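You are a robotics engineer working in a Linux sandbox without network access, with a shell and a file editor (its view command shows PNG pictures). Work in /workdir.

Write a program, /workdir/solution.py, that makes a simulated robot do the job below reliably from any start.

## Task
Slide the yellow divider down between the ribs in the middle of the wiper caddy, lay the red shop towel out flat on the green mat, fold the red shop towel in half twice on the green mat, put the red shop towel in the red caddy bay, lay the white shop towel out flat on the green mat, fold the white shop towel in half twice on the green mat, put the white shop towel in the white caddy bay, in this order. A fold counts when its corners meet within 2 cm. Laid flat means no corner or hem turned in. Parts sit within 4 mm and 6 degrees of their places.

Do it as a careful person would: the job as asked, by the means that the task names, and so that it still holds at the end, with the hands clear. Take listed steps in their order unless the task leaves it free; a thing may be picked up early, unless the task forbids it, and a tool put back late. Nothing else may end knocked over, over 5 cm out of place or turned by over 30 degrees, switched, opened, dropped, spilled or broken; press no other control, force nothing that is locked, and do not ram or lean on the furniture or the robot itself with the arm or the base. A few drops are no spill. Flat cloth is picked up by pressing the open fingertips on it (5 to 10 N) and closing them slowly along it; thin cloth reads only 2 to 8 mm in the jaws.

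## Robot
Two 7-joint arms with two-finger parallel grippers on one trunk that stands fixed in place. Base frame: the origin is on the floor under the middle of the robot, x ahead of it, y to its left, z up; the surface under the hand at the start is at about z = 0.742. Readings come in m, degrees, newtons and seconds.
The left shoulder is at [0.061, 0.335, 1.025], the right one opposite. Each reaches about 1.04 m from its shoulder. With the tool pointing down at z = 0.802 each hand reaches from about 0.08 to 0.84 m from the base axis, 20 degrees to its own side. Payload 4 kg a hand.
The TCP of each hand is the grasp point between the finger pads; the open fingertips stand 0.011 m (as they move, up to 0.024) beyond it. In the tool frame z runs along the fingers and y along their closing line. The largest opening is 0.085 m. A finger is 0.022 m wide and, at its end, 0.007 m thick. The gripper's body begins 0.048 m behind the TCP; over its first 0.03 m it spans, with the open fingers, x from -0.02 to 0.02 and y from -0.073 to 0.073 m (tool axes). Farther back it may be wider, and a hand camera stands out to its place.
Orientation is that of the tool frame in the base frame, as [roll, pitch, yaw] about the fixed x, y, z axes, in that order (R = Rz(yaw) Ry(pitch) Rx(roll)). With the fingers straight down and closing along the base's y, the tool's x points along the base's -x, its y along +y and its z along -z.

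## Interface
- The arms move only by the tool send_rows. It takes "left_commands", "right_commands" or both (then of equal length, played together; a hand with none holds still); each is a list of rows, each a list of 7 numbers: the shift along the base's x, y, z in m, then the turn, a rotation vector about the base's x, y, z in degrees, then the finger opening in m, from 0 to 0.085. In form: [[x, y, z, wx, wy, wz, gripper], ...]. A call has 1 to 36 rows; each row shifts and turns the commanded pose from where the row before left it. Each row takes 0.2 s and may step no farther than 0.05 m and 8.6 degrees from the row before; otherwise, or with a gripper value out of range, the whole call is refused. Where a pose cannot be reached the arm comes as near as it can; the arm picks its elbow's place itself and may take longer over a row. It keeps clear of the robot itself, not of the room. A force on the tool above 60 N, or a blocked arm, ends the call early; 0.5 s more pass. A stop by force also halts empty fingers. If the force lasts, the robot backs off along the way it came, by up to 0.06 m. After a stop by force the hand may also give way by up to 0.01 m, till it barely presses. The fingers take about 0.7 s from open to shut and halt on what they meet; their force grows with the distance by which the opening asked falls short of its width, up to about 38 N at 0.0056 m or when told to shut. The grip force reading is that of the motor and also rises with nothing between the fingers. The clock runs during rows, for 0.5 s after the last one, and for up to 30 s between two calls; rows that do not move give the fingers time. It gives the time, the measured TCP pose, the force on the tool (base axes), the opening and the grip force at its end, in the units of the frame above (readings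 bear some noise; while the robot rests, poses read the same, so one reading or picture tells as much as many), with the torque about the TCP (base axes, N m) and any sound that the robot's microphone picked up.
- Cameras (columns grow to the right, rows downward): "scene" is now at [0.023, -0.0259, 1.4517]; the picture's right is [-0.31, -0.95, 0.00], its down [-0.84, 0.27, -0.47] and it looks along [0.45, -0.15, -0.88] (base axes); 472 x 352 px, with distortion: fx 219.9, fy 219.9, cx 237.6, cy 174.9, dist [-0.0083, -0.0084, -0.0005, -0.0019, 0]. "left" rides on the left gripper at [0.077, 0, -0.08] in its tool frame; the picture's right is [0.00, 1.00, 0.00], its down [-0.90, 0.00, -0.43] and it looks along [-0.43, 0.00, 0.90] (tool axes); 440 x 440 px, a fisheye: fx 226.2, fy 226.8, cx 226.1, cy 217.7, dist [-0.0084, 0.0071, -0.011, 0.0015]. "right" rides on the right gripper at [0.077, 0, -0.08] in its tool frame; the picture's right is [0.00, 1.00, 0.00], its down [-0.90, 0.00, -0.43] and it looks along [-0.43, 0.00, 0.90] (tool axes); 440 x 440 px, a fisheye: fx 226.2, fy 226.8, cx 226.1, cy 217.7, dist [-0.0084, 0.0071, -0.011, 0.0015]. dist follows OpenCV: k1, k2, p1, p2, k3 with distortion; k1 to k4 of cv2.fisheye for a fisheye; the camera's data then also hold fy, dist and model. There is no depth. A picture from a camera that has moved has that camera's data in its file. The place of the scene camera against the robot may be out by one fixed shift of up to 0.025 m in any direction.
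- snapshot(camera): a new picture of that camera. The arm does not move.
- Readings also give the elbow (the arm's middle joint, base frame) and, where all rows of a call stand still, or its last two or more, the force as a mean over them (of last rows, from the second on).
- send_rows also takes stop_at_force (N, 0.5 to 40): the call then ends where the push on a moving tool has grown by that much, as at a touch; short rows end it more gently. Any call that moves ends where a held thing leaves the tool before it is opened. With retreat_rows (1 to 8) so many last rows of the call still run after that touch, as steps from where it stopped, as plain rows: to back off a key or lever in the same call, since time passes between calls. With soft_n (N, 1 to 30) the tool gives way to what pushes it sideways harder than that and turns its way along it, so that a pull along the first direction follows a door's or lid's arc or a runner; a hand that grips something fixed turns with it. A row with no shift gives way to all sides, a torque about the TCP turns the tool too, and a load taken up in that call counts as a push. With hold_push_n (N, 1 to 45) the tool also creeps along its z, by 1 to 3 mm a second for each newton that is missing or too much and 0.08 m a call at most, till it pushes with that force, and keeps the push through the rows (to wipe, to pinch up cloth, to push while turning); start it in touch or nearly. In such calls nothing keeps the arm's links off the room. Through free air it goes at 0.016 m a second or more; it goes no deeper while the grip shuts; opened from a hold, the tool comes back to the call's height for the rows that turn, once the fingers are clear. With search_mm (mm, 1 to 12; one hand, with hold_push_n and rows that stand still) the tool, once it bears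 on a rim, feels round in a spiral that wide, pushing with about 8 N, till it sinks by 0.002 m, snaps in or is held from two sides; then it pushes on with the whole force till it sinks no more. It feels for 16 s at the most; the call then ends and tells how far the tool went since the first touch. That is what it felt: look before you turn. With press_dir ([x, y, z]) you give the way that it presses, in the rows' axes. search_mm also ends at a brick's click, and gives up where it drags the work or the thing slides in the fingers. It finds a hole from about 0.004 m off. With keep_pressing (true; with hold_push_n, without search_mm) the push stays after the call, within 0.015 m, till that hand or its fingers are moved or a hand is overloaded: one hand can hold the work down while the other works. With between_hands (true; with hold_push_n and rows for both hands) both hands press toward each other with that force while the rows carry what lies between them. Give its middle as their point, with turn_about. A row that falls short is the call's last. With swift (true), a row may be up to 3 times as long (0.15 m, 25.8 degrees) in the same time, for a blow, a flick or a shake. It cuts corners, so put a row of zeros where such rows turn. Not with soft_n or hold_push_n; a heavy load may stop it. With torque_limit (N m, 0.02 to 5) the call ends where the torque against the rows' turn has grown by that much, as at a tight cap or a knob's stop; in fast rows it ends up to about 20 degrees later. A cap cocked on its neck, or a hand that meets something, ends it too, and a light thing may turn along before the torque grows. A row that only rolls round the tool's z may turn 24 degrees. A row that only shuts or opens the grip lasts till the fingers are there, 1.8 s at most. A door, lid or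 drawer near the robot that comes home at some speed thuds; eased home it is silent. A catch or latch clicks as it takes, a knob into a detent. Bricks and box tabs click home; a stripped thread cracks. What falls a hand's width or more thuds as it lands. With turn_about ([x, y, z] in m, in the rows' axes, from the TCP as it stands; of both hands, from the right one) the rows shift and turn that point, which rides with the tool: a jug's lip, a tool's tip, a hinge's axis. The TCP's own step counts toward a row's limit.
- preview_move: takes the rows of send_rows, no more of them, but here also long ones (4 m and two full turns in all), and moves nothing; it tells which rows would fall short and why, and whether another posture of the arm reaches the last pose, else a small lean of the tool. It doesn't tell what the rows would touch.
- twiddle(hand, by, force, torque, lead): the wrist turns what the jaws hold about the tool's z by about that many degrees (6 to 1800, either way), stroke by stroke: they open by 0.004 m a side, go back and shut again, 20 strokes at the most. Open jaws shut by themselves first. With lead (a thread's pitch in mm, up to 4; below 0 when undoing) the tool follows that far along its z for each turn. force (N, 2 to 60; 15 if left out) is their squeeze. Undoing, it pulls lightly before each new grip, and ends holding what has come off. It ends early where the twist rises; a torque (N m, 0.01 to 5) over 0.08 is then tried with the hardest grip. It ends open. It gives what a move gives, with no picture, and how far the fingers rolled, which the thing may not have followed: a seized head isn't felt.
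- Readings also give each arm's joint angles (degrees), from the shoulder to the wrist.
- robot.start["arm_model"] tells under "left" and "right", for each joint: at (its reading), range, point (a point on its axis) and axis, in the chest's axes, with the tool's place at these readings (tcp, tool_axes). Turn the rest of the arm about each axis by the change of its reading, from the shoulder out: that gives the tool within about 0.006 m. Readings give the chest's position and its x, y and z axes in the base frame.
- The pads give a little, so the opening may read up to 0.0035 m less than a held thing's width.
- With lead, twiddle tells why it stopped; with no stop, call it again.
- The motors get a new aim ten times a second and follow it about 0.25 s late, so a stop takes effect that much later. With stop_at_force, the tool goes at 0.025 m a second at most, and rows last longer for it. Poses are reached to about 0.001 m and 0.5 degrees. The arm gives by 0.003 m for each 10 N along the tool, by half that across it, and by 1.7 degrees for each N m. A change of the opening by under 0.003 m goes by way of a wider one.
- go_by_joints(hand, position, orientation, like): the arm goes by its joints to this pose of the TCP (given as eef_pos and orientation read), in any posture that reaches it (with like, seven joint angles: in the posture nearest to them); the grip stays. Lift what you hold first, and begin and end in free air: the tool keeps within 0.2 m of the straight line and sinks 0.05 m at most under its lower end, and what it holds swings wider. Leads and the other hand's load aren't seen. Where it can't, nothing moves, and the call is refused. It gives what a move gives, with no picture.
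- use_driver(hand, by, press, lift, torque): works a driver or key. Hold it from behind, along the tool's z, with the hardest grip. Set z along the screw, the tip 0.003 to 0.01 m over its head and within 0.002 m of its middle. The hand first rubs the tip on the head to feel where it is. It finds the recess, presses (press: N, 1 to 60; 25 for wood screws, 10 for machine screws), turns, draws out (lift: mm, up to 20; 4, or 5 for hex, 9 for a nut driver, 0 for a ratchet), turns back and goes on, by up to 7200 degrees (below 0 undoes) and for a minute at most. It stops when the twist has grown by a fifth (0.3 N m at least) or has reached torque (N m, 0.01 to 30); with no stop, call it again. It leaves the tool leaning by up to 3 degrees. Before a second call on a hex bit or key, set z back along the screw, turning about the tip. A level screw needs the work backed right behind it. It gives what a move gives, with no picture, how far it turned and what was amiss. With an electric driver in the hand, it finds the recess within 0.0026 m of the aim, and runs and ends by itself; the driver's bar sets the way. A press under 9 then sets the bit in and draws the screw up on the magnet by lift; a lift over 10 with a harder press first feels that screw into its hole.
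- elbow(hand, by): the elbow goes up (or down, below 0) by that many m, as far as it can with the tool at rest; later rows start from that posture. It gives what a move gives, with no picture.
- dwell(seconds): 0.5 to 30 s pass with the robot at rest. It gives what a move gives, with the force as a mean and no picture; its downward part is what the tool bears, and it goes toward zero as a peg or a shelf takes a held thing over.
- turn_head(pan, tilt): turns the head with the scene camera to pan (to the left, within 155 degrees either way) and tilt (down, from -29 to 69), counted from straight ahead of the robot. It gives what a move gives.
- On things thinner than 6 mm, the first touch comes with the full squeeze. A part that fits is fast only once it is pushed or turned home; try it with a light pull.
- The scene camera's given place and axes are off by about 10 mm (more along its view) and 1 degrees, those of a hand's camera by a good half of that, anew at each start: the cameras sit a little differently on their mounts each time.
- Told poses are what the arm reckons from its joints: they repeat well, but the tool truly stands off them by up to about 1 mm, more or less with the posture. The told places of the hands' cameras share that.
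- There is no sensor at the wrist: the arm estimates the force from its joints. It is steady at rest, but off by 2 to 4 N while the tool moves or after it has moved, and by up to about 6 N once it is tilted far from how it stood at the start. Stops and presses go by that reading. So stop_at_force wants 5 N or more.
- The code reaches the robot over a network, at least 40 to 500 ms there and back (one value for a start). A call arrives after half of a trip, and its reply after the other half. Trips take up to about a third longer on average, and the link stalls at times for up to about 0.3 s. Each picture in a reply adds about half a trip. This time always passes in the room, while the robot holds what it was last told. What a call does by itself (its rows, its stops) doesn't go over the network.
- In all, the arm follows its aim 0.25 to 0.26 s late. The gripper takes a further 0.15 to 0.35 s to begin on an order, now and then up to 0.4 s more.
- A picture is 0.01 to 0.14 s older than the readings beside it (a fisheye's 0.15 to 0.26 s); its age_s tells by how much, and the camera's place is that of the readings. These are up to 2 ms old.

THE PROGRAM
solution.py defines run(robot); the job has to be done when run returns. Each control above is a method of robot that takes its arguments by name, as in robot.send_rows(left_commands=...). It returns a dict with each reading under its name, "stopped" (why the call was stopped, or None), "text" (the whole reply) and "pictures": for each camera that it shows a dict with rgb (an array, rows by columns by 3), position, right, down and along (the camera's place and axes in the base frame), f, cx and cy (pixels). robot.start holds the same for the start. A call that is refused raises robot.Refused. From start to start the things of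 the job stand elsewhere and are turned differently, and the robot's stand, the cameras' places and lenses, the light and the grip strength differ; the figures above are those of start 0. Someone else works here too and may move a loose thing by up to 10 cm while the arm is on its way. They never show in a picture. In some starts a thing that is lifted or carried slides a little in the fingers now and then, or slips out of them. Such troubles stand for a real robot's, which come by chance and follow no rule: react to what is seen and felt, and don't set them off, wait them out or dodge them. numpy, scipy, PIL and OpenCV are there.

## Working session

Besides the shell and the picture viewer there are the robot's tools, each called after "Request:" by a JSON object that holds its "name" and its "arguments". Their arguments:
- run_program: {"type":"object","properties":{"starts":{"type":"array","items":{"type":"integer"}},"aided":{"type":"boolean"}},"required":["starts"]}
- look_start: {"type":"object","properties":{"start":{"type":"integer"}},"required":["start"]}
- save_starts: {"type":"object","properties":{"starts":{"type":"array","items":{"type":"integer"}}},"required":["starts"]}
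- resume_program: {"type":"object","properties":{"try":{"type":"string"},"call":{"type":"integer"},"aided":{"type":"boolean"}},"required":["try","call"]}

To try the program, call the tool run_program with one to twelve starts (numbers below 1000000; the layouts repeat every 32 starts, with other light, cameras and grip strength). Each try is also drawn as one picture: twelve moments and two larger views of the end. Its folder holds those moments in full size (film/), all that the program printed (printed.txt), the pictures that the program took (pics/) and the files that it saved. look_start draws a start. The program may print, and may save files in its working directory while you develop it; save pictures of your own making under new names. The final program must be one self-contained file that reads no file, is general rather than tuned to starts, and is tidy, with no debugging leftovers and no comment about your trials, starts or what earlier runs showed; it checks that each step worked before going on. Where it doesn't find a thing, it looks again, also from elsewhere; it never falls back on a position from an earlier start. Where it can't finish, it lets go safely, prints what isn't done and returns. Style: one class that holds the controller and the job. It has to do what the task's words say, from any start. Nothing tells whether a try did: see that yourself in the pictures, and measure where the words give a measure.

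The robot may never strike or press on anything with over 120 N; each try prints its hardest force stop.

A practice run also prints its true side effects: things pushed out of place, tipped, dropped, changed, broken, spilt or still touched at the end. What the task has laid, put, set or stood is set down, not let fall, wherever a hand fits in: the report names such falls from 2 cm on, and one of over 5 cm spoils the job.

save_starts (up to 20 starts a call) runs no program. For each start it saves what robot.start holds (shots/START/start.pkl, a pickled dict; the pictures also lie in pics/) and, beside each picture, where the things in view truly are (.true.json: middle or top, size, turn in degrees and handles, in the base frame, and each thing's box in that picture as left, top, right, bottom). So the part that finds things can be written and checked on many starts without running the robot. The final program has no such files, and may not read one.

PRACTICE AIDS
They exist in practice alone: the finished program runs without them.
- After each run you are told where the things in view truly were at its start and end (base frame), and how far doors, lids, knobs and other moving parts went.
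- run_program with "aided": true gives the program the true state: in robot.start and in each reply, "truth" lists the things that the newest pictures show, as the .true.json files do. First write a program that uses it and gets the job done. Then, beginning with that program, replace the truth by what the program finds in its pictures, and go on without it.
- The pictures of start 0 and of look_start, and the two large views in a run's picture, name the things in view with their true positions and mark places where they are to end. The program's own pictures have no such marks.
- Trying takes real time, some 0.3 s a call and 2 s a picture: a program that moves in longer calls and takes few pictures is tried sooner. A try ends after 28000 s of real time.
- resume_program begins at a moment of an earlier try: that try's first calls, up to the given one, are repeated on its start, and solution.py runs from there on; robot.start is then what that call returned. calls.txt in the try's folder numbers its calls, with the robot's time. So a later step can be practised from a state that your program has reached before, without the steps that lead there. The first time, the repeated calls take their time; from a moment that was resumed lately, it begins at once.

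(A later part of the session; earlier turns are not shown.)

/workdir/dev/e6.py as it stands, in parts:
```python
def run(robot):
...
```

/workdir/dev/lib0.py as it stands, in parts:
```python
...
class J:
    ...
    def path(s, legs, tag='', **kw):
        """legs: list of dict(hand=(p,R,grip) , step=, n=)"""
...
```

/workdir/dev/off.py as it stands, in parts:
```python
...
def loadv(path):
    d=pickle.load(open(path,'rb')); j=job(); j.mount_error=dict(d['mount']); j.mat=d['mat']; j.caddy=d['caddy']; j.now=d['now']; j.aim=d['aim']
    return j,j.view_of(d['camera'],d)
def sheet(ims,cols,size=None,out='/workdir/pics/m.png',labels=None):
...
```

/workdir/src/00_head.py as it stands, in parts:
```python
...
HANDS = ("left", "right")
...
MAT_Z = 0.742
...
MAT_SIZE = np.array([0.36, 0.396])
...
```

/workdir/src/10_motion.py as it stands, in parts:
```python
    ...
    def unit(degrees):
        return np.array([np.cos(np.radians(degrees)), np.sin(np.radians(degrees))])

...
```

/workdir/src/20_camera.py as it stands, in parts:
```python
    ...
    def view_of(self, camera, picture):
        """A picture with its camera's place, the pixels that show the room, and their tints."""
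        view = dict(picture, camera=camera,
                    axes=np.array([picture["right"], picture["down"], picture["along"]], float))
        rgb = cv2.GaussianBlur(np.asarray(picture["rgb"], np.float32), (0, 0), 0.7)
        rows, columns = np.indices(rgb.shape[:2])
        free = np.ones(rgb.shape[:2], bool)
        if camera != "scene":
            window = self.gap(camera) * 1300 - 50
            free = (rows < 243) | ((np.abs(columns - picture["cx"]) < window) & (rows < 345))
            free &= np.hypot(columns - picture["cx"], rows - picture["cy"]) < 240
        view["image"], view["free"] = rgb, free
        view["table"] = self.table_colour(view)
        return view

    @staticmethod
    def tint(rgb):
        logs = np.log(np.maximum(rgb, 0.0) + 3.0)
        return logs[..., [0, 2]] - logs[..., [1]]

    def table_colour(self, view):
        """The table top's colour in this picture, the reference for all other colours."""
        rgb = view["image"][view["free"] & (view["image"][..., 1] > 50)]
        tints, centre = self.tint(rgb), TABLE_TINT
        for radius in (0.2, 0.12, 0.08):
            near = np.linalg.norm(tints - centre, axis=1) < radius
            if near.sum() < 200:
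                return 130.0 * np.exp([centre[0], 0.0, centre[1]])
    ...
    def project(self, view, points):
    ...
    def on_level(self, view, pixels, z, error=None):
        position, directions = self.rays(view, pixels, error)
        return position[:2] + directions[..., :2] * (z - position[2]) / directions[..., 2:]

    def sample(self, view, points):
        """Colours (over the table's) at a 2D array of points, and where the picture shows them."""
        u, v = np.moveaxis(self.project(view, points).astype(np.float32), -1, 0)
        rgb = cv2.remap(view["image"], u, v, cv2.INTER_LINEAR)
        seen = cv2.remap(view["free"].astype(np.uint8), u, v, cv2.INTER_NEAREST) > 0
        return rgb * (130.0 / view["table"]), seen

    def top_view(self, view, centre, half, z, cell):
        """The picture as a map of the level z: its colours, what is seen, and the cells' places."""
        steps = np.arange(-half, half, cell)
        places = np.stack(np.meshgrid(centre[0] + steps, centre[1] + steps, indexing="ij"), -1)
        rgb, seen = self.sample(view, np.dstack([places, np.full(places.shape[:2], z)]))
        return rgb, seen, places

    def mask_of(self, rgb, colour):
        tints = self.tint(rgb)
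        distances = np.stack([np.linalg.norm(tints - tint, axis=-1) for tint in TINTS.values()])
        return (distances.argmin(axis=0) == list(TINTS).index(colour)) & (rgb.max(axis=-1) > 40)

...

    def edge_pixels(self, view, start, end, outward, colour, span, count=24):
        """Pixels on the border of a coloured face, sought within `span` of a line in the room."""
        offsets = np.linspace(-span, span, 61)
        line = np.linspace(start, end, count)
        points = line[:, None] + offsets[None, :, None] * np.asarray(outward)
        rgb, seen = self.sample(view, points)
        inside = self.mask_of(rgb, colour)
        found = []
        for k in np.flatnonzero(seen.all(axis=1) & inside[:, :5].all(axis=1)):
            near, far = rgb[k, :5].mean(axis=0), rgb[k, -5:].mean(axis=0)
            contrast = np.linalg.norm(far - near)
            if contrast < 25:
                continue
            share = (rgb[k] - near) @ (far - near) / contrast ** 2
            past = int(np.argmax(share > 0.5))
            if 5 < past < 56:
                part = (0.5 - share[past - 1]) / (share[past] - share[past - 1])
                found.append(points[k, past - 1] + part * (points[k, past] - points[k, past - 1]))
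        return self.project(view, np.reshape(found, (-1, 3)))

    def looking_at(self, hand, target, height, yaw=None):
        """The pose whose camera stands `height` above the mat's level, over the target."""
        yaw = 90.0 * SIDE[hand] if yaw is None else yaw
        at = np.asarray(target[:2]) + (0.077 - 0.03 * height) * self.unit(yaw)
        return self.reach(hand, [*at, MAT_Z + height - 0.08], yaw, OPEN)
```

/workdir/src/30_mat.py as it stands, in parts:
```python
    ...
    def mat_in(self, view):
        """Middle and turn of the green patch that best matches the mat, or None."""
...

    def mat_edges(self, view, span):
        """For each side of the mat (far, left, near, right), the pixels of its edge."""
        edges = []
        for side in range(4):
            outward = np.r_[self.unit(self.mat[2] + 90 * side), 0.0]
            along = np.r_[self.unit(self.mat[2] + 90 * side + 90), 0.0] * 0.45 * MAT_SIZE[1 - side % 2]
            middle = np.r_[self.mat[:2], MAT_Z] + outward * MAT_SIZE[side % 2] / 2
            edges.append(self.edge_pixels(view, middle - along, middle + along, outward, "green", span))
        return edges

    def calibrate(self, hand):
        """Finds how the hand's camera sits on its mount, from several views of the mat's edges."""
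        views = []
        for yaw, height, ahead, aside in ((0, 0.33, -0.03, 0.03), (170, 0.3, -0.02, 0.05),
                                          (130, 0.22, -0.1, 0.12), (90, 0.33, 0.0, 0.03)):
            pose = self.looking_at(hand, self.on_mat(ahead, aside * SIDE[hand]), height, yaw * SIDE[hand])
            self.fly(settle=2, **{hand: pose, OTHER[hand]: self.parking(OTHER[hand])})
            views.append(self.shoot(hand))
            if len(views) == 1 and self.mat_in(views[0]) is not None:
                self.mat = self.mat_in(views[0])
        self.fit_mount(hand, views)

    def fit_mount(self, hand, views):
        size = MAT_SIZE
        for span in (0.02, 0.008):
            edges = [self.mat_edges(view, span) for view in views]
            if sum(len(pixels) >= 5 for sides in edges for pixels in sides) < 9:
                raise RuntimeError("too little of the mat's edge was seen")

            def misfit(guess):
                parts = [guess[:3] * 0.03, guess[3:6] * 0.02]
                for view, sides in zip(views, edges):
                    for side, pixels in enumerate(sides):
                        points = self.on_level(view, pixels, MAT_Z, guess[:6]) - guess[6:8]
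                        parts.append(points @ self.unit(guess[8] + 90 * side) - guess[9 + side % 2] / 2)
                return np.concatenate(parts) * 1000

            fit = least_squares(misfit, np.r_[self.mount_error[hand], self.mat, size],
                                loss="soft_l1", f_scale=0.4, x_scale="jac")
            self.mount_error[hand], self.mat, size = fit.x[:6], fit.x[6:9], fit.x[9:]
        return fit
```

View /workdir/start0/pics/000_scene.png

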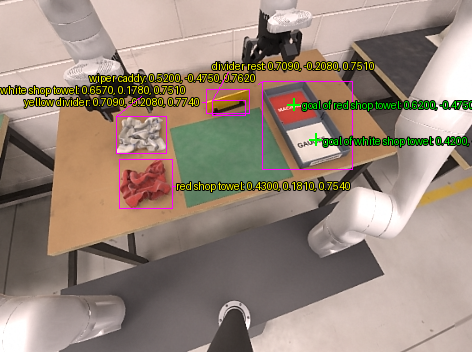

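```bash
cd /workdir && cat > /tmp/a.py <<'E'
import sys; sys.path.insert(0,'/workdir/dev')
from off import *
ims=[];lab=[]
for s in (0,23):
    for f in sorted(glob.glob(f'/workdir/runs/010_start{s}/v*calibrate.pkl')):
        j,v=loadv(f); ims.append(v['rgb']); lab.append(f[-34:-14])
sheet(ims,4,380,labels=lab)
E
python3 /tmp/a.py
```

```text
(no output)
```

View /workdir/pics/m.png

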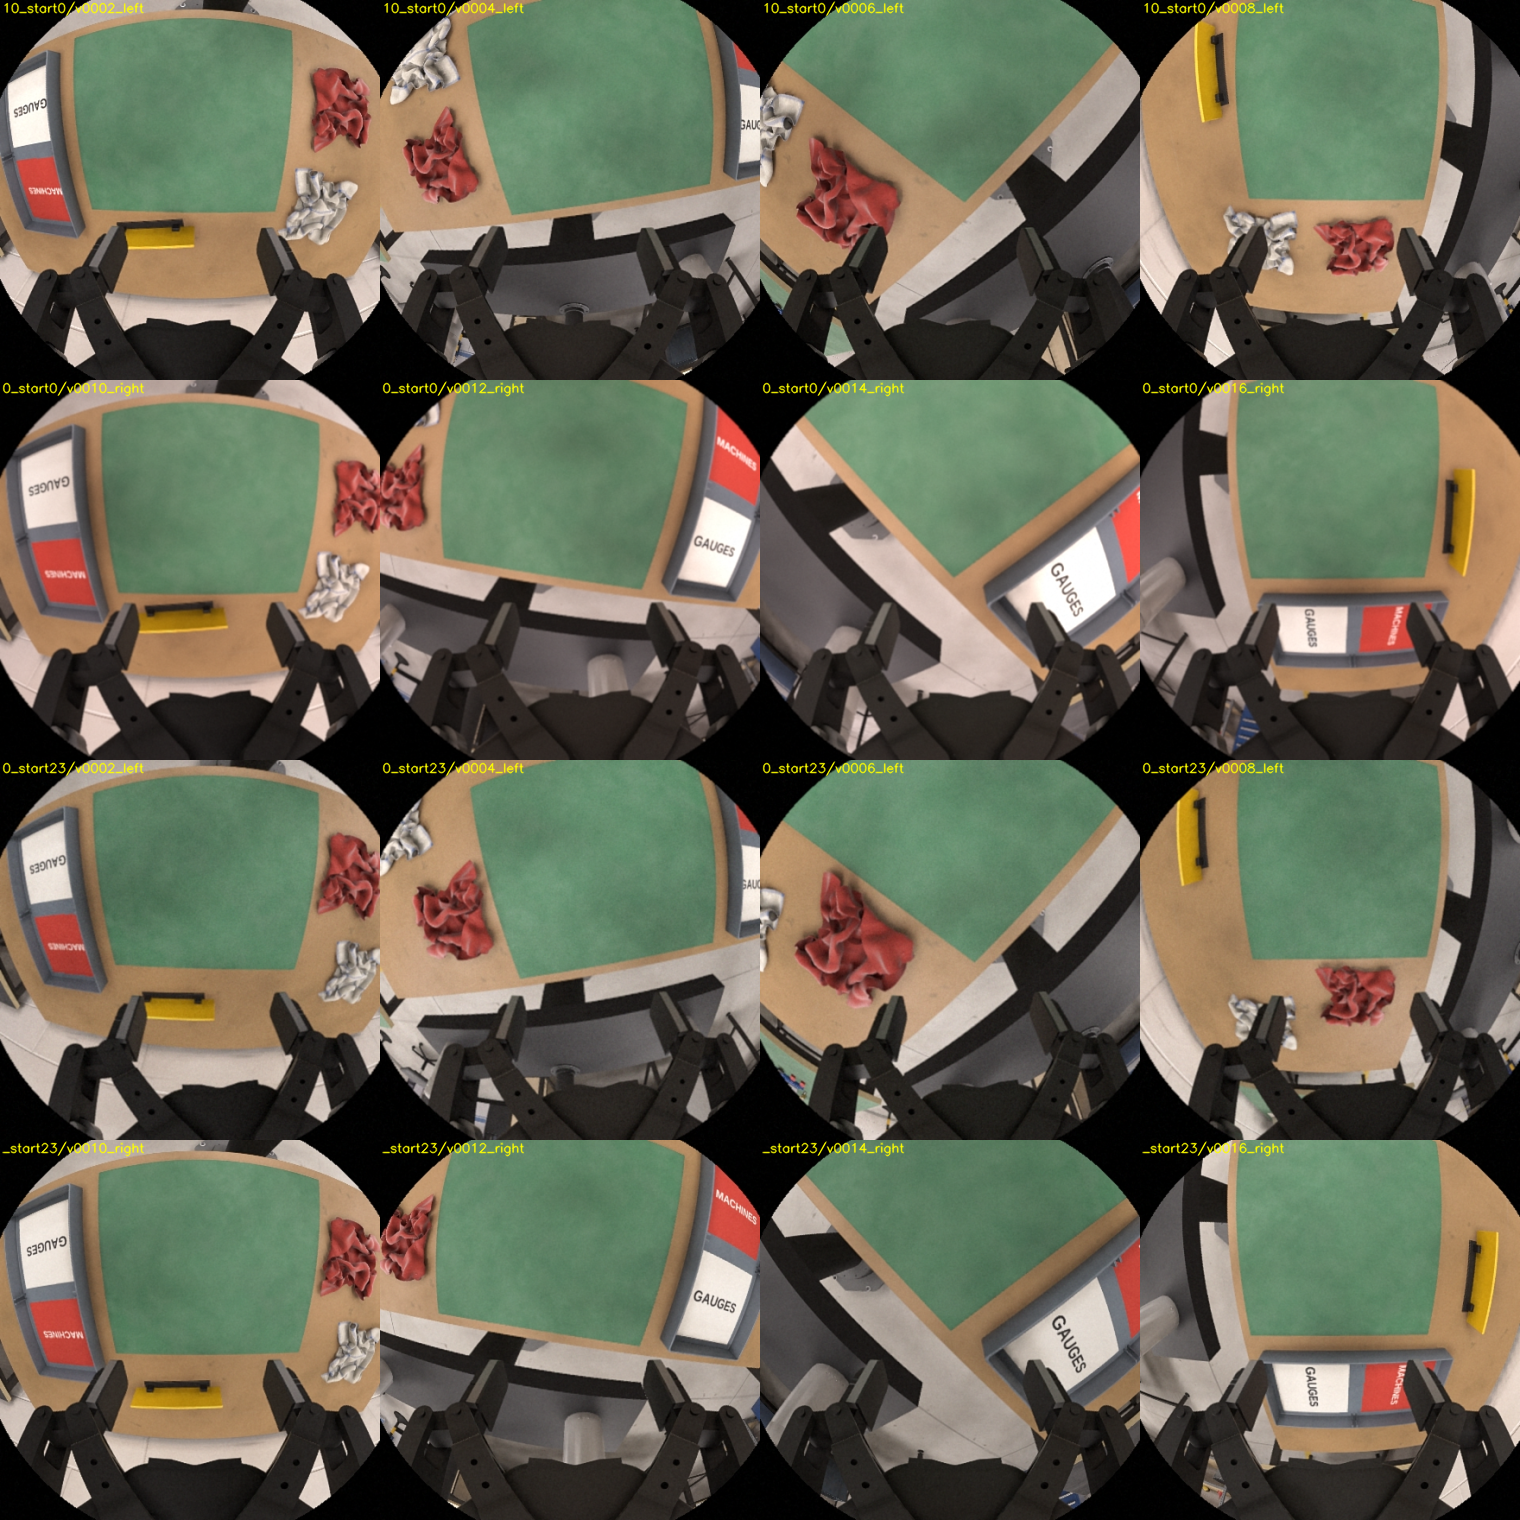

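```bash
cd /workdir && python3 - <<'E'
import re
s=open('src/20_camera.py').read()
a=s.index('    def edge_pixels'); b=s.index('    def looking_at')
s=s[:a]+'''    def edge_pixels(self, view, line, outward, span, inside, outside=None):
        """Pixels on the border of a face, sought within `span` of a line of points in the room.
        `inside` and `outside` tell by the colours whether they belong on that side of it."""
        points = line[:, None] + np.linspace(-span, span, 61)[:, None] * np.asarray(outward)
        rgb, seen = self.sample(view, points)
        within = inside(rgb) & seen
        ends = np.argmin(within, axis=1)
        rough = self.project(view, points[np.arange(len(line)), ends])
        across = self.project(view, points[np.arange(len(line)), ends] + 1e-3 * np.asarray(outward)) - rough
        across /= np.linalg.norm(across, axis=1, keepdims=True)
        offsets = np.linspace(-4.0, 4.0, 33)
        rgb, seen = self.read(view, rough[:, None] + offsets[:, None] * across[:, None])
        near, far = rgb[:, :4].mean(axis=1), rgb[:, -4:].mean(axis=1)
        contrast = np.linalg.norm(far - near, axis=1)
        good = (ends > 2) & seen.all(axis=1) & (contrast > 25) & (outside(far) if outside else True)
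        share = np.einsum("ijk,ik->ij", rgb - near[:, None], far - near)[good] / contrast[good, None] ** 2
        crossing = [np.interp(0.5, np.maximum.accumulate(row), offsets) for row in share]
        return rough[good] + np.reshape(crossing, (-1, 1)) * across[good]

'''+s[b:]
a=s.index('    def sample'); b=s.index('    def top_view')
s=s[:a]+'''    @staticmethod
    def read(view, pixels):
        """Colours (over the table's) at a 2D array of pixels, and where they show the room."""
        u, v = np.moveaxis(pixels.astype(np.float32), -1, 0)
        rgb = cv2.remap(view["image"], u, v, cv2.INTER_LINEAR)
        seen = cv2.remap(view["free"].astype(np.uint8), u, v, cv2.INTER_NEAREST) > 0
        return rgb * (130.0 / view["table"]), seen

    def sample(self, view, points):
        return self.read(view, self.project(view, points))

'''+s[b:]
s=s.replace('''        view["image"], view["free"] = rgb, free
''','''        free[:2], free[-2:], free[:, :2], free[:, -2:] = False, False, False, False
        view["image"], view["free"] = rgb, free
''')
open('src/20_camera.py','w').write(s)
s=open('src/30_mat.py').read()
s=s.replace('''            edges.append(self.edge_pixels(view, middle - along, middle + along, outward, "green", span))
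''','''            edges.append(self.edge_pixels(view, np.linspace(middle - along, middle + along, 30), outward, span,
                                          lambda rgb: self.mask_of(rgb, "green"),
                                          lambda rgb: self.mask_of(rgb, "table")))
''')
s=s.replace("for span in (0.02, 0.008):","for span in (0.03, 0.008):")
open('src/30_mat.py','w').write(s)
E
cat > /tmp/a.py <<'E'
import sys; sys.path.insert(0,'/workdir/dev')
from off import *
import time
for s in (0,2,7,8,23,30):
  for h in HANDS:
    fs=sorted(glob.glob(f'/workdir/runs/010_start{s}/v*{h}_calibrate.pkl'))
    if len(fs)<4: continue
    vs=[loadv(f) for f in fs]; j=vs[-1][0]; j.mount_error[h]=np.zeros(6); views=[v for _,v in vs]
    m=j.mat_in(views[0])
    if m is not None: j.mat=m
    t=time.time(); fit=j.fit_mount(h,views)
    print(s,h,fit.x, 'rms %.2f'%np.sqrt(np.mean(fit.fun**2)), len(fit.fun), views[0]['truth']['green mat']['top'], round(time.time()-t,2))
E
python3 /tmp/a.py
```

```text
0 left [ 0.0036  0.     -0.0052 -0.0027  0.0035  0.0122  0.4836 -0.1393  0.3338  0.3668  0.4021] rms 0.26 348 [0.483, -0.14, 0.742] 0.33
0 right [-0.0052  0.0006 -0.0067  0.0088 -0.0031  0.      0.4827 -0.1394  0.0844  0.3653  0.4005] rms 0.17 347 [0.483, -0.14, 0.742] 0.34
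2 left [ 0.0058  0.0022  0.0006 -0.0022  0.004  -0.003   0.585  -0.0408 -0.0255  0.3679  0.4031] rms 0.25 343 [0.583, -0.04, 0.742] 0.3
2 right [ 0.0013  0.0022  0.007   0.0113 -0.0014  0.0044  0.5838 -0.0408 -0.1521  0.3647  0.3991] rms 0.36 330 [0.583, -0.04, 0.742] 0.33
7 left [-0.0097  0.0019 -0.0024  0.003  -0.007   0.0052  0.5837 -0.0911  0.06    0.3658  0.4015] rms 0.22 338 [0.583, -0.09, 0.742] 0.35
7 right [-0.0026  0.     -0.0024 -0.0043 -0.0038 -0.0085  0.5829 -0.0888  0.0515  0.3673  0.4026] rms 0.29 347 [0.583, -0.09, 0.742] 0.27
8 left [ 0.0009  0.0009 -0.0078  0.0071 -0.0003  0.0123  0.5804 -0.1904  0.1019  0.3651  0.4005] rms 0.23 332 [0.583, -0.19, 0.742] 0.3
8 right [ 0.0026 -0.0036 -0.0049  0.0047 -0.0104  0.0059  0.5822 -0.1892  0.3201  0.3642  0.3993] rms 0.28 347 [0.583, -0.19, 0.742] 0.26
23 left [-0.009  -0.006  -0.0097  0.0045 -0.0068 -0.0083  0.4818 -0.1898  0.2026  0.3665  0.4018] rms 0.23 355 [0.483, -0.19, 0.742] 0.25
23 right [ 0.0005  0.0032  0.0036  0.007   0.0014 -0.0023  0.4824 -0.1906 -0.0129  0.3633  0.398 ] rms 0.25 338 [0.483, -0.19, 0.742] 0.31
30 left [-0.0032  0.0042 -0.0081 -0.0008 -0.0055  0.0044  0.5836  0.0099  0.0903  0.367   0.4024] rms 0.25 358 [0.582, 0.01, 0.742] 0.25
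```

```bash
cd /workdir && grep -v calibrate runs/010_start8/log.txt | cut -c1-250; cat > /tmp/a.py <<'E'
import sys; sys.path.insert(0,'/workdir/dev')
from off import *
ims=[];lab=[]
for f in sorted(glob.glob(f'/workdir/runs/010_start8/v*run.pkl')):
    j,v=loadv(f); ims.append(v['rgb']); lab.append(f[-24:-4])
sheet(ims,4,400,labels=lab)
E
python3 /tmp/a.py
```

```text
mat [ 0.6025 -0.21    0.    ] {'name': 'green mat', 'top': [0.583, -0.19, 0.742], 'size': [0.396, 0.36], 'yaw': -90.0}
cal left [ 0.001   0.0008 -0.0078  0.0072 -0.0002  0.0123] [ 0.5804 -0.1903  0.1062]
cal right [ 0.0027 -0.0035 -0.0053  0.0048 -0.0105  0.0061] [ 0.5823 -0.1891  0.3254]
[17] t=31.4 fly<run | r7 [0.7721, -0.2778, 0.9121] F=[0.0, 0.5, 1.0] gap=85.1 g=0.0 j7=78
[18] shoot right run
[19] t=34.2 fly<run | r10 [0.6196, -0.5941, 0.8831] F=[1.5, 2.0, 2.5] gap=85.1 g=0.1 j7=99
[20] shoot right run
grasp (array([   0.853 ,   -0.239 ,    0.808 , -112.    ,  -16.8573,  -41.7233,    0.04  ]), np.float64(-20.0), 45, -0.029999999999999995)
[21] t=37.8 fly<run | r10 [0.8366, -0.2776, 0.8513] F=[2.2, 0.9, -0.7] gap=40.0 g=0.1 j7=80
[22] shoot right run
[23] t=39.5 run<<module> | r4 [0.8528, -0.2392, 0.8088] F=[1.1, 0.5, -0.4] gap=40.0 g=0.0 j7=80
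[24] shoot right run
[25] t=43.8 run<<module> | r6 [0.8529, -0.2383, 0.809] F=[1.2, 0.3, 0.9] gap=6.1 g=24.8 j7=80
[26] shoot right run
{'name': 'yellow divider', 'centre': [0.865, -0.21, 0.774], 'size': [0.194, 0.006, 0.06], 'yaw': -112.0, 'tilt': 0, 'foot_top_z': [0.744, 0.804]} {'name': 'divider rest', 'centre': [0.864, -0.211, 0.751], 'size': [0.15, 0.04, 0.022], 'yaw': -112.0, '
[27] t=45.4 run<<module> | r4 [0.8527, -0.2384, 0.8391] F=[0.4, 0.6, -0.4] gap=6.1 g=25.4 j7=78
[28] shoot right run
{'name': 'yellow divider', 'centre': [0.864, -0.211, 0.804], 'size': [0.194, 0.006, 0.06], 'yaw': -112.0, 'tilt': 0, 'foot_top_z': [0.774, 0.834]} {'name': 'divider rest', 'centre': [0.864, -0.211, 0.751], 'size': [0.15, 0.04, 0.022], 'yaw': -112.0, 
[29] t=48.6 run<<module> | r12 [0.5824, -0.2187, 0.8704] F=[1.6, 2.7, -0.1] gap=6.1 g=24.8 j7=89
[30] t=52.8 fly<run | l18 [0.4844, -0.0993, 0.8598] F=[1.1, -0.4, -2.3] gap=85.1 g=0.0 j7=98
[31] shoot left run
[32] shoot right run
{'name': 'yellow divider', 'centre': [0.582, -0.188, 0.834], 'size': [0.194, 0.006, 0.06], 'yaw': -90.0, 'tilt': 0, 'foot_top_z': [0.804, 0.865]} {'name': 'divider rest', 'centre': [0.864, -0.211, 0.751], 'size': [0.15, 0.04, 0.022], 'yaw': -112.0, '
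[33] t=56.6 run<<module> | r14 [0.619, -0.555, 0.8568] F=[0.5, -0.7, -0.3] gap=6.1 g=24.8 j7=114
[34] shoot right run
{'name': 'yellow divider', 'centre': [0.619, -0.525, 0.822], 'size': [0.194, 0.006, 0.06], 'yaw': -90.0, 'tilt': 0, 'foot_top_z': [0.792, 0.852]} {'name': 'wiper caddy', 'centre': [0.62, -0.525, 0.762], 'size': [0.204, 0.4, 0.045], 'yaw': -90.0, 'til
[35] t=60.6 run<<module> | r14 [0.6192, -0.5548, 0.8089] F=[2.2, 1.4, 1.8] gap=6.1 g=24.8 j7=116 !! stopped in row 14 (right hand): the force on the tool changed by as much as was asked; the commanded pose now lies on the row's line, as far along as 
[36] shoot right run
{'name': 'yellow divider', 'centre': [0.619, -0.524, 0.774], 'size': [0.194, 0.006, 0.06], 'yaw': -90.0, 'tilt': 0, 'foot_top_z': [0.744, 0.804]} {'name': 'wiper caddy', 'centre': [0.619, -0.524, 0.762], 'size': [0.204, 0.4, 0.045], 'yaw': -90.0, 'ti
[37] t=62.6 run<<module> | r3 [0.6185, -0.5543, 0.809] F=[2.6, 1.8, 1.6] gap=40.0 g=0.2 j7=116
[38] t=65.3 fly<run | r10 [0.6192, -0.5956, 0.882] F=[-0.1, 1.0, -0.1] gap=85.1 g=0.0 j7=98
[39] shoot right run
{'name': 'yellow divider', 'centre': [0.619, -0.524, 0.774], 'size': [0.194, 0.006, 0.06], 'yaw': -90.0, 'tilt': 0, 'foot_top_z': [0.744, 0.804]} {'name': 'wiper caddy', 'centre': [0.619, -0.524, 0.762], 'size': [0.204, 0.4, 0.045], 'yaw': -90.0, 'ti
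```

View /workdir/pics/m.png

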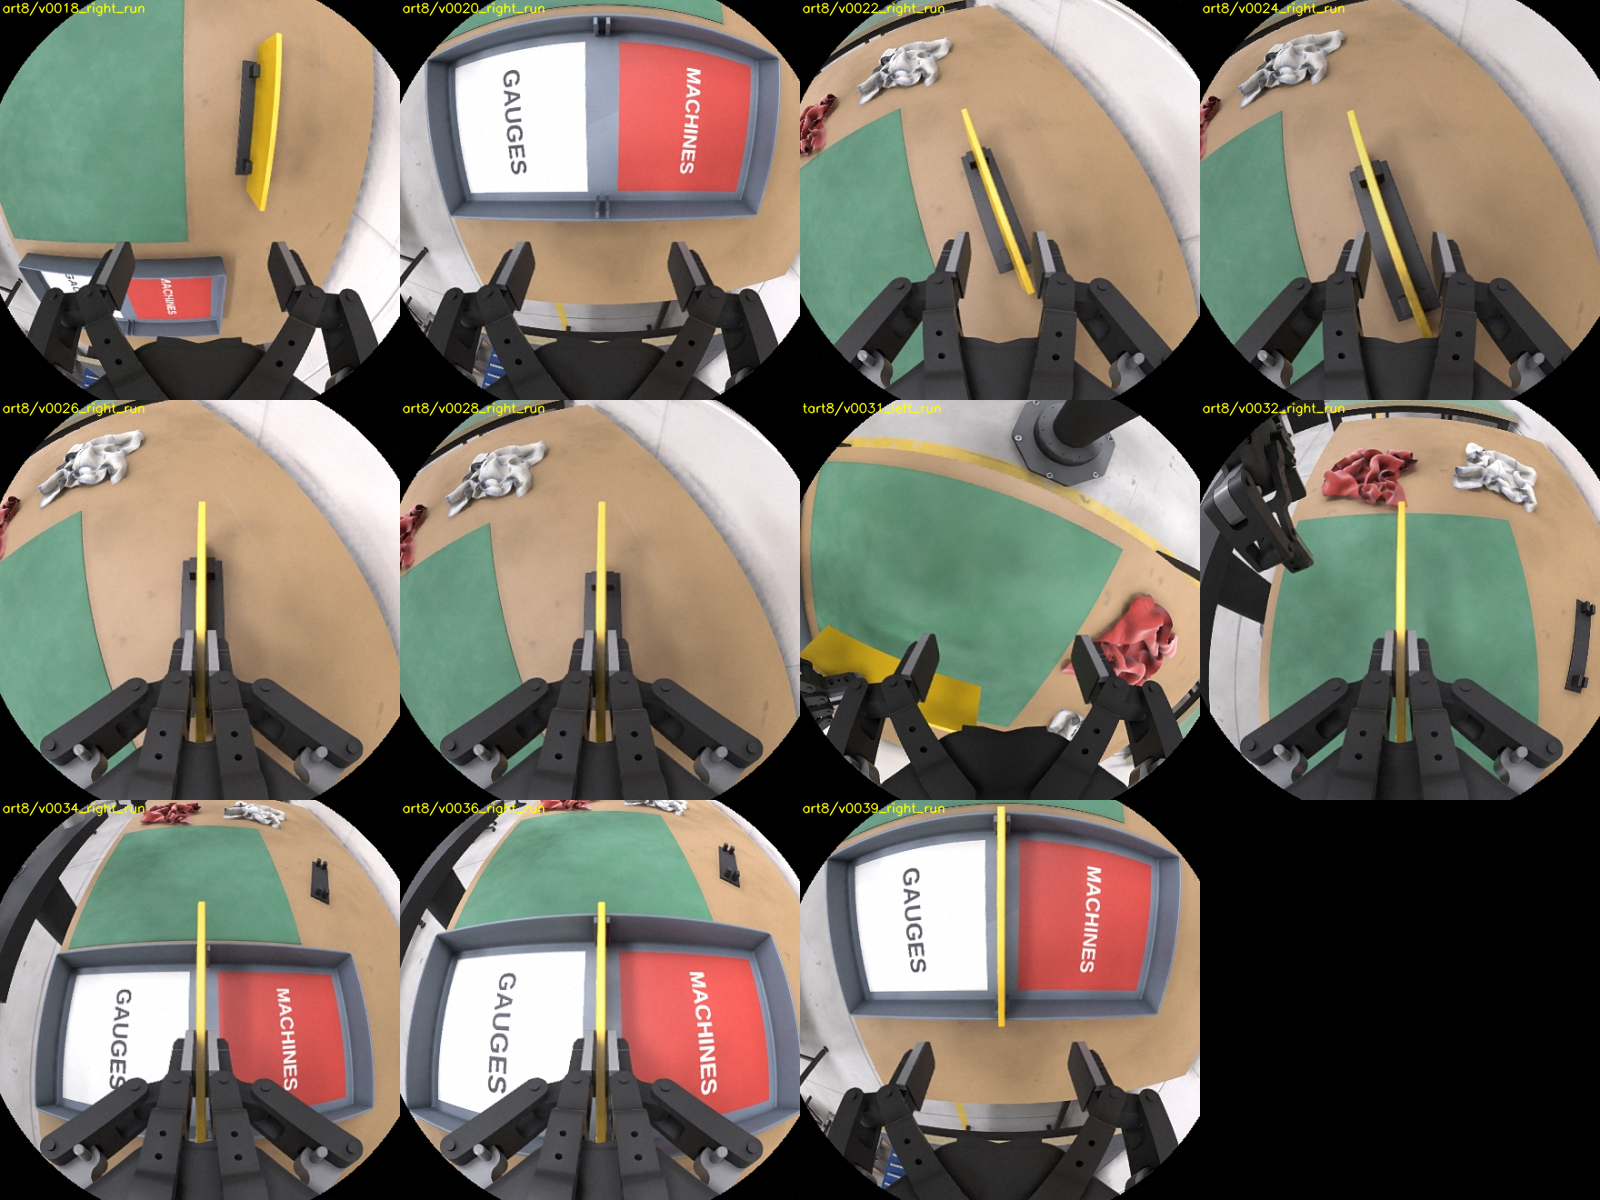

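```bash
cd /workdir && cat > /tmp/a.py <<'E'
import sys; sys.path.insert(0,'/workdir/dev')
from off import *
ims=[]
for n,box in (('0020',(190,5,250,65)),('0020',(190,195,250,255)),('0034',(195,135,255,195)),('0036',(190,105,250,165)),('0039',(190,0,250,60)),('0039',(190,195,250,255))):
    j,v=loadv(f'/workdir/runs/010_start8/v{n}_right_run.pkl'); ims.append(np.clip(v['rgb'][box[1]:box[3],box[0]:box[2]]*1.5,0,255))
sheet(ims,3,420)
E
python3 /tmp/a.py
```

```text
(no output)
```

View /workdir/pics/m.png

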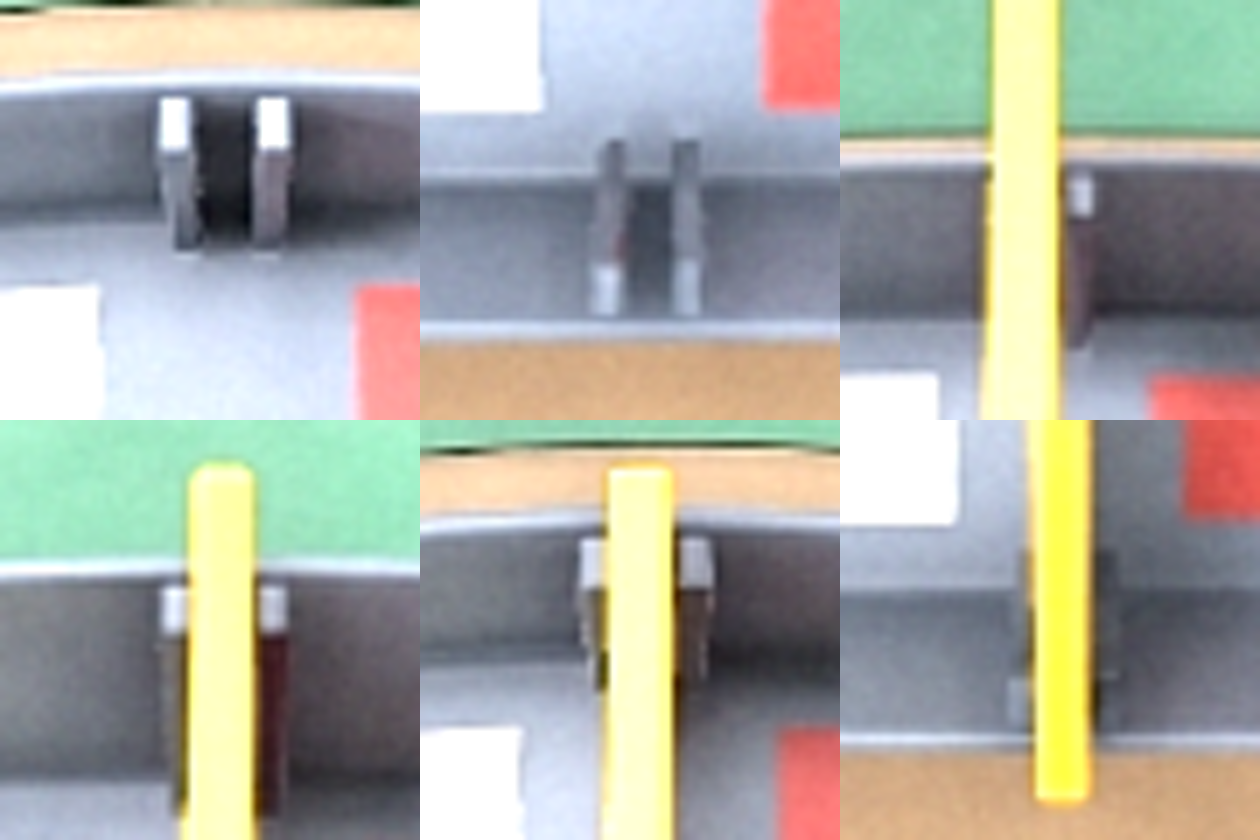

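```bash
cd /workdir && python3 - <<'E'
s=open('src/20_camera.py').read()
a=s.index('    def edge_pixels'); b=s.index('    def looking_at')
s=s[:a]+'''    def sharpen(self, view, pixels, across):
        """Moves pixels along `across` onto the edge there. Gives those that lie on a clear edge,
        and the colours beyond it."""
        across = across / (np.linalg.norm(across, axis=1, keepdims=True) + 1e-12)
        offsets = np.linspace(-4.0, 4.0, 33)
        rgb, seen = self.read(view, pixels[:, None] + offsets[:, None] * across[:, None])
        near, far = rgb[:, :4].mean(axis=1), rgb[:, -4:].mean(axis=1)
        contrast = np.linalg.norm(far - near, axis=1)
        clear = seen.all(axis=1) & (contrast > 25)
        share = np.einsum("ijk,ik->ij", rgb - near[:, None], far - near)[clear] / contrast[clear, None] ** 2
        crossing = [np.interp(0.5, np.maximum.accumulate(row), offsets) for row in share]
        return pixels[clear] + np.reshape(crossing, (-1, 1)) * across[clear], far[clear]

    def border(self, view, mask, every=1):
        """The pixels on the outer border of a mask of the picture, and the colours beyond them."""
        contours, _ = cv2.findContours(mask.astype(np.uint8), cv2.RETR_EXTERNAL, cv2.CHAIN_APPROX_NONE)
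        pixels = [contour[::every, 0] for contour in contours if len(contour) > 12]
        if not pixels:
            return np.zeros((0, 2)), np.zeros((0, 3))
        u, v = np.vstack(pixels).T
        down, right = np.gradient(cv2.GaussianBlur(mask.astype(np.float32), (0, 0), 2.0))
        return self.sharpen(view, np.stack([u, v], -1).astype(float), -np.stack([right[v, u], down[v, u]], -1))

    def coloured(self, view, colour):
        """The mask of the picture's pixels that have this colour."""
        return self.mask_of(view["image"] * (130.0 / view["table"]), colour) & view["free"]

    def outside_box(self, points, box, size):
        """How far level points lie outside a rectangle (x, y, turn); below 0 inside it."""
        axes = np.array([self.unit(box[2]), self.unit(box[2] + 90)])
        return (np.abs((points - box[:2]) @ axes.T) - np.asarray(size) / 2).max(axis=-1)

'''+s[b:]
open('src/20_camera.py','w').write(s)
s=open('src/30_mat.py').read()
a=s.index('    def mat_edges'); b=s.index('    def calibrate')
s=s[:a]+s[b:]
a=s.index('    def fit_mount')
s=s[:a]+'''    def fit_mount(self, hand, views):
        edges = []
        for view in views:
            pixels, beyond = self.border(view, self.coloured(view, "green"), every=6)
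            edges.append(pixels[self.mask_of(beyond, "table")])

        def off_edge(guess):
            points = [self.on_level(view, pixels, MAT_Z, guess[:6]) for view, pixels in zip(views, edges)]
            return self.outside_box(np.vstack(points), guess[6:9], guess[9:])

        guess = np.r_[self.mount_error[hand], self.mat, MAT_SIZE]
        for span in (0.04, 0.004):
            near = np.abs(off_edge(guess)) < span
            if near.sum() < 150:
                raise RuntimeError("too little of the mat's edge was seen")
            fit = least_squares(lambda x: 1000 * np.r_[off_edge(x)[near], 0.05 * x[:3], 0.03 * x[3:6]],
                                  guess, loss="soft_l1", f_scale=0.4, x_scale="jac")
            guess = fit.x
        self.mount_error[hand], self.mat = guess[:6], guess[6:9]
        return fit
'''
open('src/30_mat.py','w').write(s)
E
cat > /tmp/a.py <<'E'
import sys; sys.path.insert(0,'/workdir/dev')
from off import *
import time
for s in (0,2,7,8,23,30):
  for h in HANDS:
    fs=sorted(glob.glob(f'/workdir/runs/010_start{s}/v*{h}_calibrate.pkl'))
    if len(fs)<4: continue
    vs=[loadv(f) for f in fs]; j=vs[-1][0]; j.mount_error[h]=np.zeros(6); views=[v for _,v in vs]
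    m=j.mat_in(views[0])
    if m is not None: j.mat=m
    t=time.time(); fit=j.fit_mount(h,views)
    print(s,h,fit.x, 'rms %.2f'%np.sqrt(np.mean(fit.fun**2)), len(fit.fun), views[0]['truth']['green mat']['top'], round(time.time()-t,2))
ims=[]
for s in (7,8):
    j,v=loadv(f'/workdir/runs/010_start{s}/v0020_right_run.pkl'); c=v['truth']['wiper caddy']['centre']
    for z in (0.744,0.785):
        rgb,seen,pl=j.top_view(v,c,0.22,z,0.0005)
        i=440+100; jj=440+120
        # profiles
        def edges(p,co):
            g=np.linalg.norm(np.gradient(cv2.GaussianBlur(p[None],(0,0),1)[0],axis=0),axis=1)
            k=[k for k in range(2,len(g)-2) if g[k]>5 and g[k]==g[max(0,k-3):k+4].max()]
            return np.round(co[k]*1000,1)
        print(s,z,'x',edges(rgb[:,440+150],pl[:,0,0]-c[0])); print('   y',edges(rgb[440+60],pl[0,:,1]-c[1]))
E
python3 /tmp/a.py
```

```text
0 left [ 0.0034 -0.0001 -0.0049 -0.0029  0.0032  0.0118  0.4836 -0.1392  0.3118  0.3664  0.4016] rms 0.26 417 [0.483, -0.14, 0.742] 0.16
0 right [-0.0051  0.0005 -0.0067  0.0089 -0.0029 -0.      0.4827 -0.1394  0.0778  0.365   0.4002] rms 0.19 411 [0.483, -0.14, 0.742] 0.15
2 left [ 0.0059  0.0022  0.0006 -0.0022  0.0042 -0.0025  0.585  -0.0408 -0.0024  0.3677  0.4028] rms 0.25 411 [0.583, -0.04, 0.742] 0.14
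2 right [ 0.0012  0.002   0.0071  0.0113 -0.0014  0.004   0.5837 -0.0408 -0.1614  0.3643  0.3986] rms 0.38 402 [0.583, -0.04, 0.742] 0.13
7 left [-0.0097  0.002  -0.0024  0.0028 -0.0072  0.0056  0.5837 -0.0911  0.0785  0.3658  0.4014] rms 0.24 404 [0.583, -0.09, 0.742] 0.14
7 right [-0.0026 -0.0003 -0.0023 -0.0038 -0.0038 -0.0084  0.5829 -0.0888  0.0635  0.3668  0.4021] rms 0.32 414 [0.583, -0.09, 0.742] 0.14
8 left [ 0.0009  0.0009 -0.0078  0.007  -0.0002  0.0119  0.5804 -0.1904  0.0707  0.3651  0.4004] rms 0.24 387 [0.583, -0.19, 0.742] 0.15
8 right [ 0.0027 -0.0036 -0.0049  0.0046 -0.0104  0.0061  0.5822 -0.1892  0.3335  0.3642  0.3992] rms 0.27 411 [0.583, -0.19, 0.742] 0.14
23 left [-0.009  -0.006  -0.0096  0.0044 -0.0069 -0.0082  0.4818 -0.1898  0.2183  0.3663  0.4015] rms 0.25 423 [0.483, -0.19, 0.742] 0.13
23 right [ 0.0006  0.003   0.0037  0.0072  0.0017 -0.0023  0.4824 -0.1906 -0.01    0.3631  0.3977] rms 0.24 408 [0.483, -0.19, 0.742] 0.14
30 left [-0.0031  0.0042 -0.0081 -0.0009 -0.0056  0.0049  0.5836  0.0099  0.1105  0.3669  0.4023] rms 0.30 426 [0.582, 0.01, 0.742] 0.13
7 0.744 x [-197.5 -184.5  -17.    18.5  186.   201.5]
   y [-126.5 -122.5  -97.5  -85.    87.5   98.5  123.   127.   135.   138.   140.5]
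7 0.785 x [-198.  -150.  -146.5  163.   199.5  204.5]
   y [-101.5  -98.   -78.   -67.5   73.    82.5  101.5  105.   111.5  114.   117. ]
8 0.744 x [-195.  -183.   -17.5   17.5  183.   196.5]
   y [-126.5 -122.5  -97.   -84.5   86.    95.5  118.5  122.   132.5  135.5  142.5]
8 0.785 x [-199.5 -196.  -147.    -3.   161.   195.5  198. ]
   y [-100.5  -97.   -76.5  -66.5   72.5   80.5   99.   102.   111.   113.   119. ]
```

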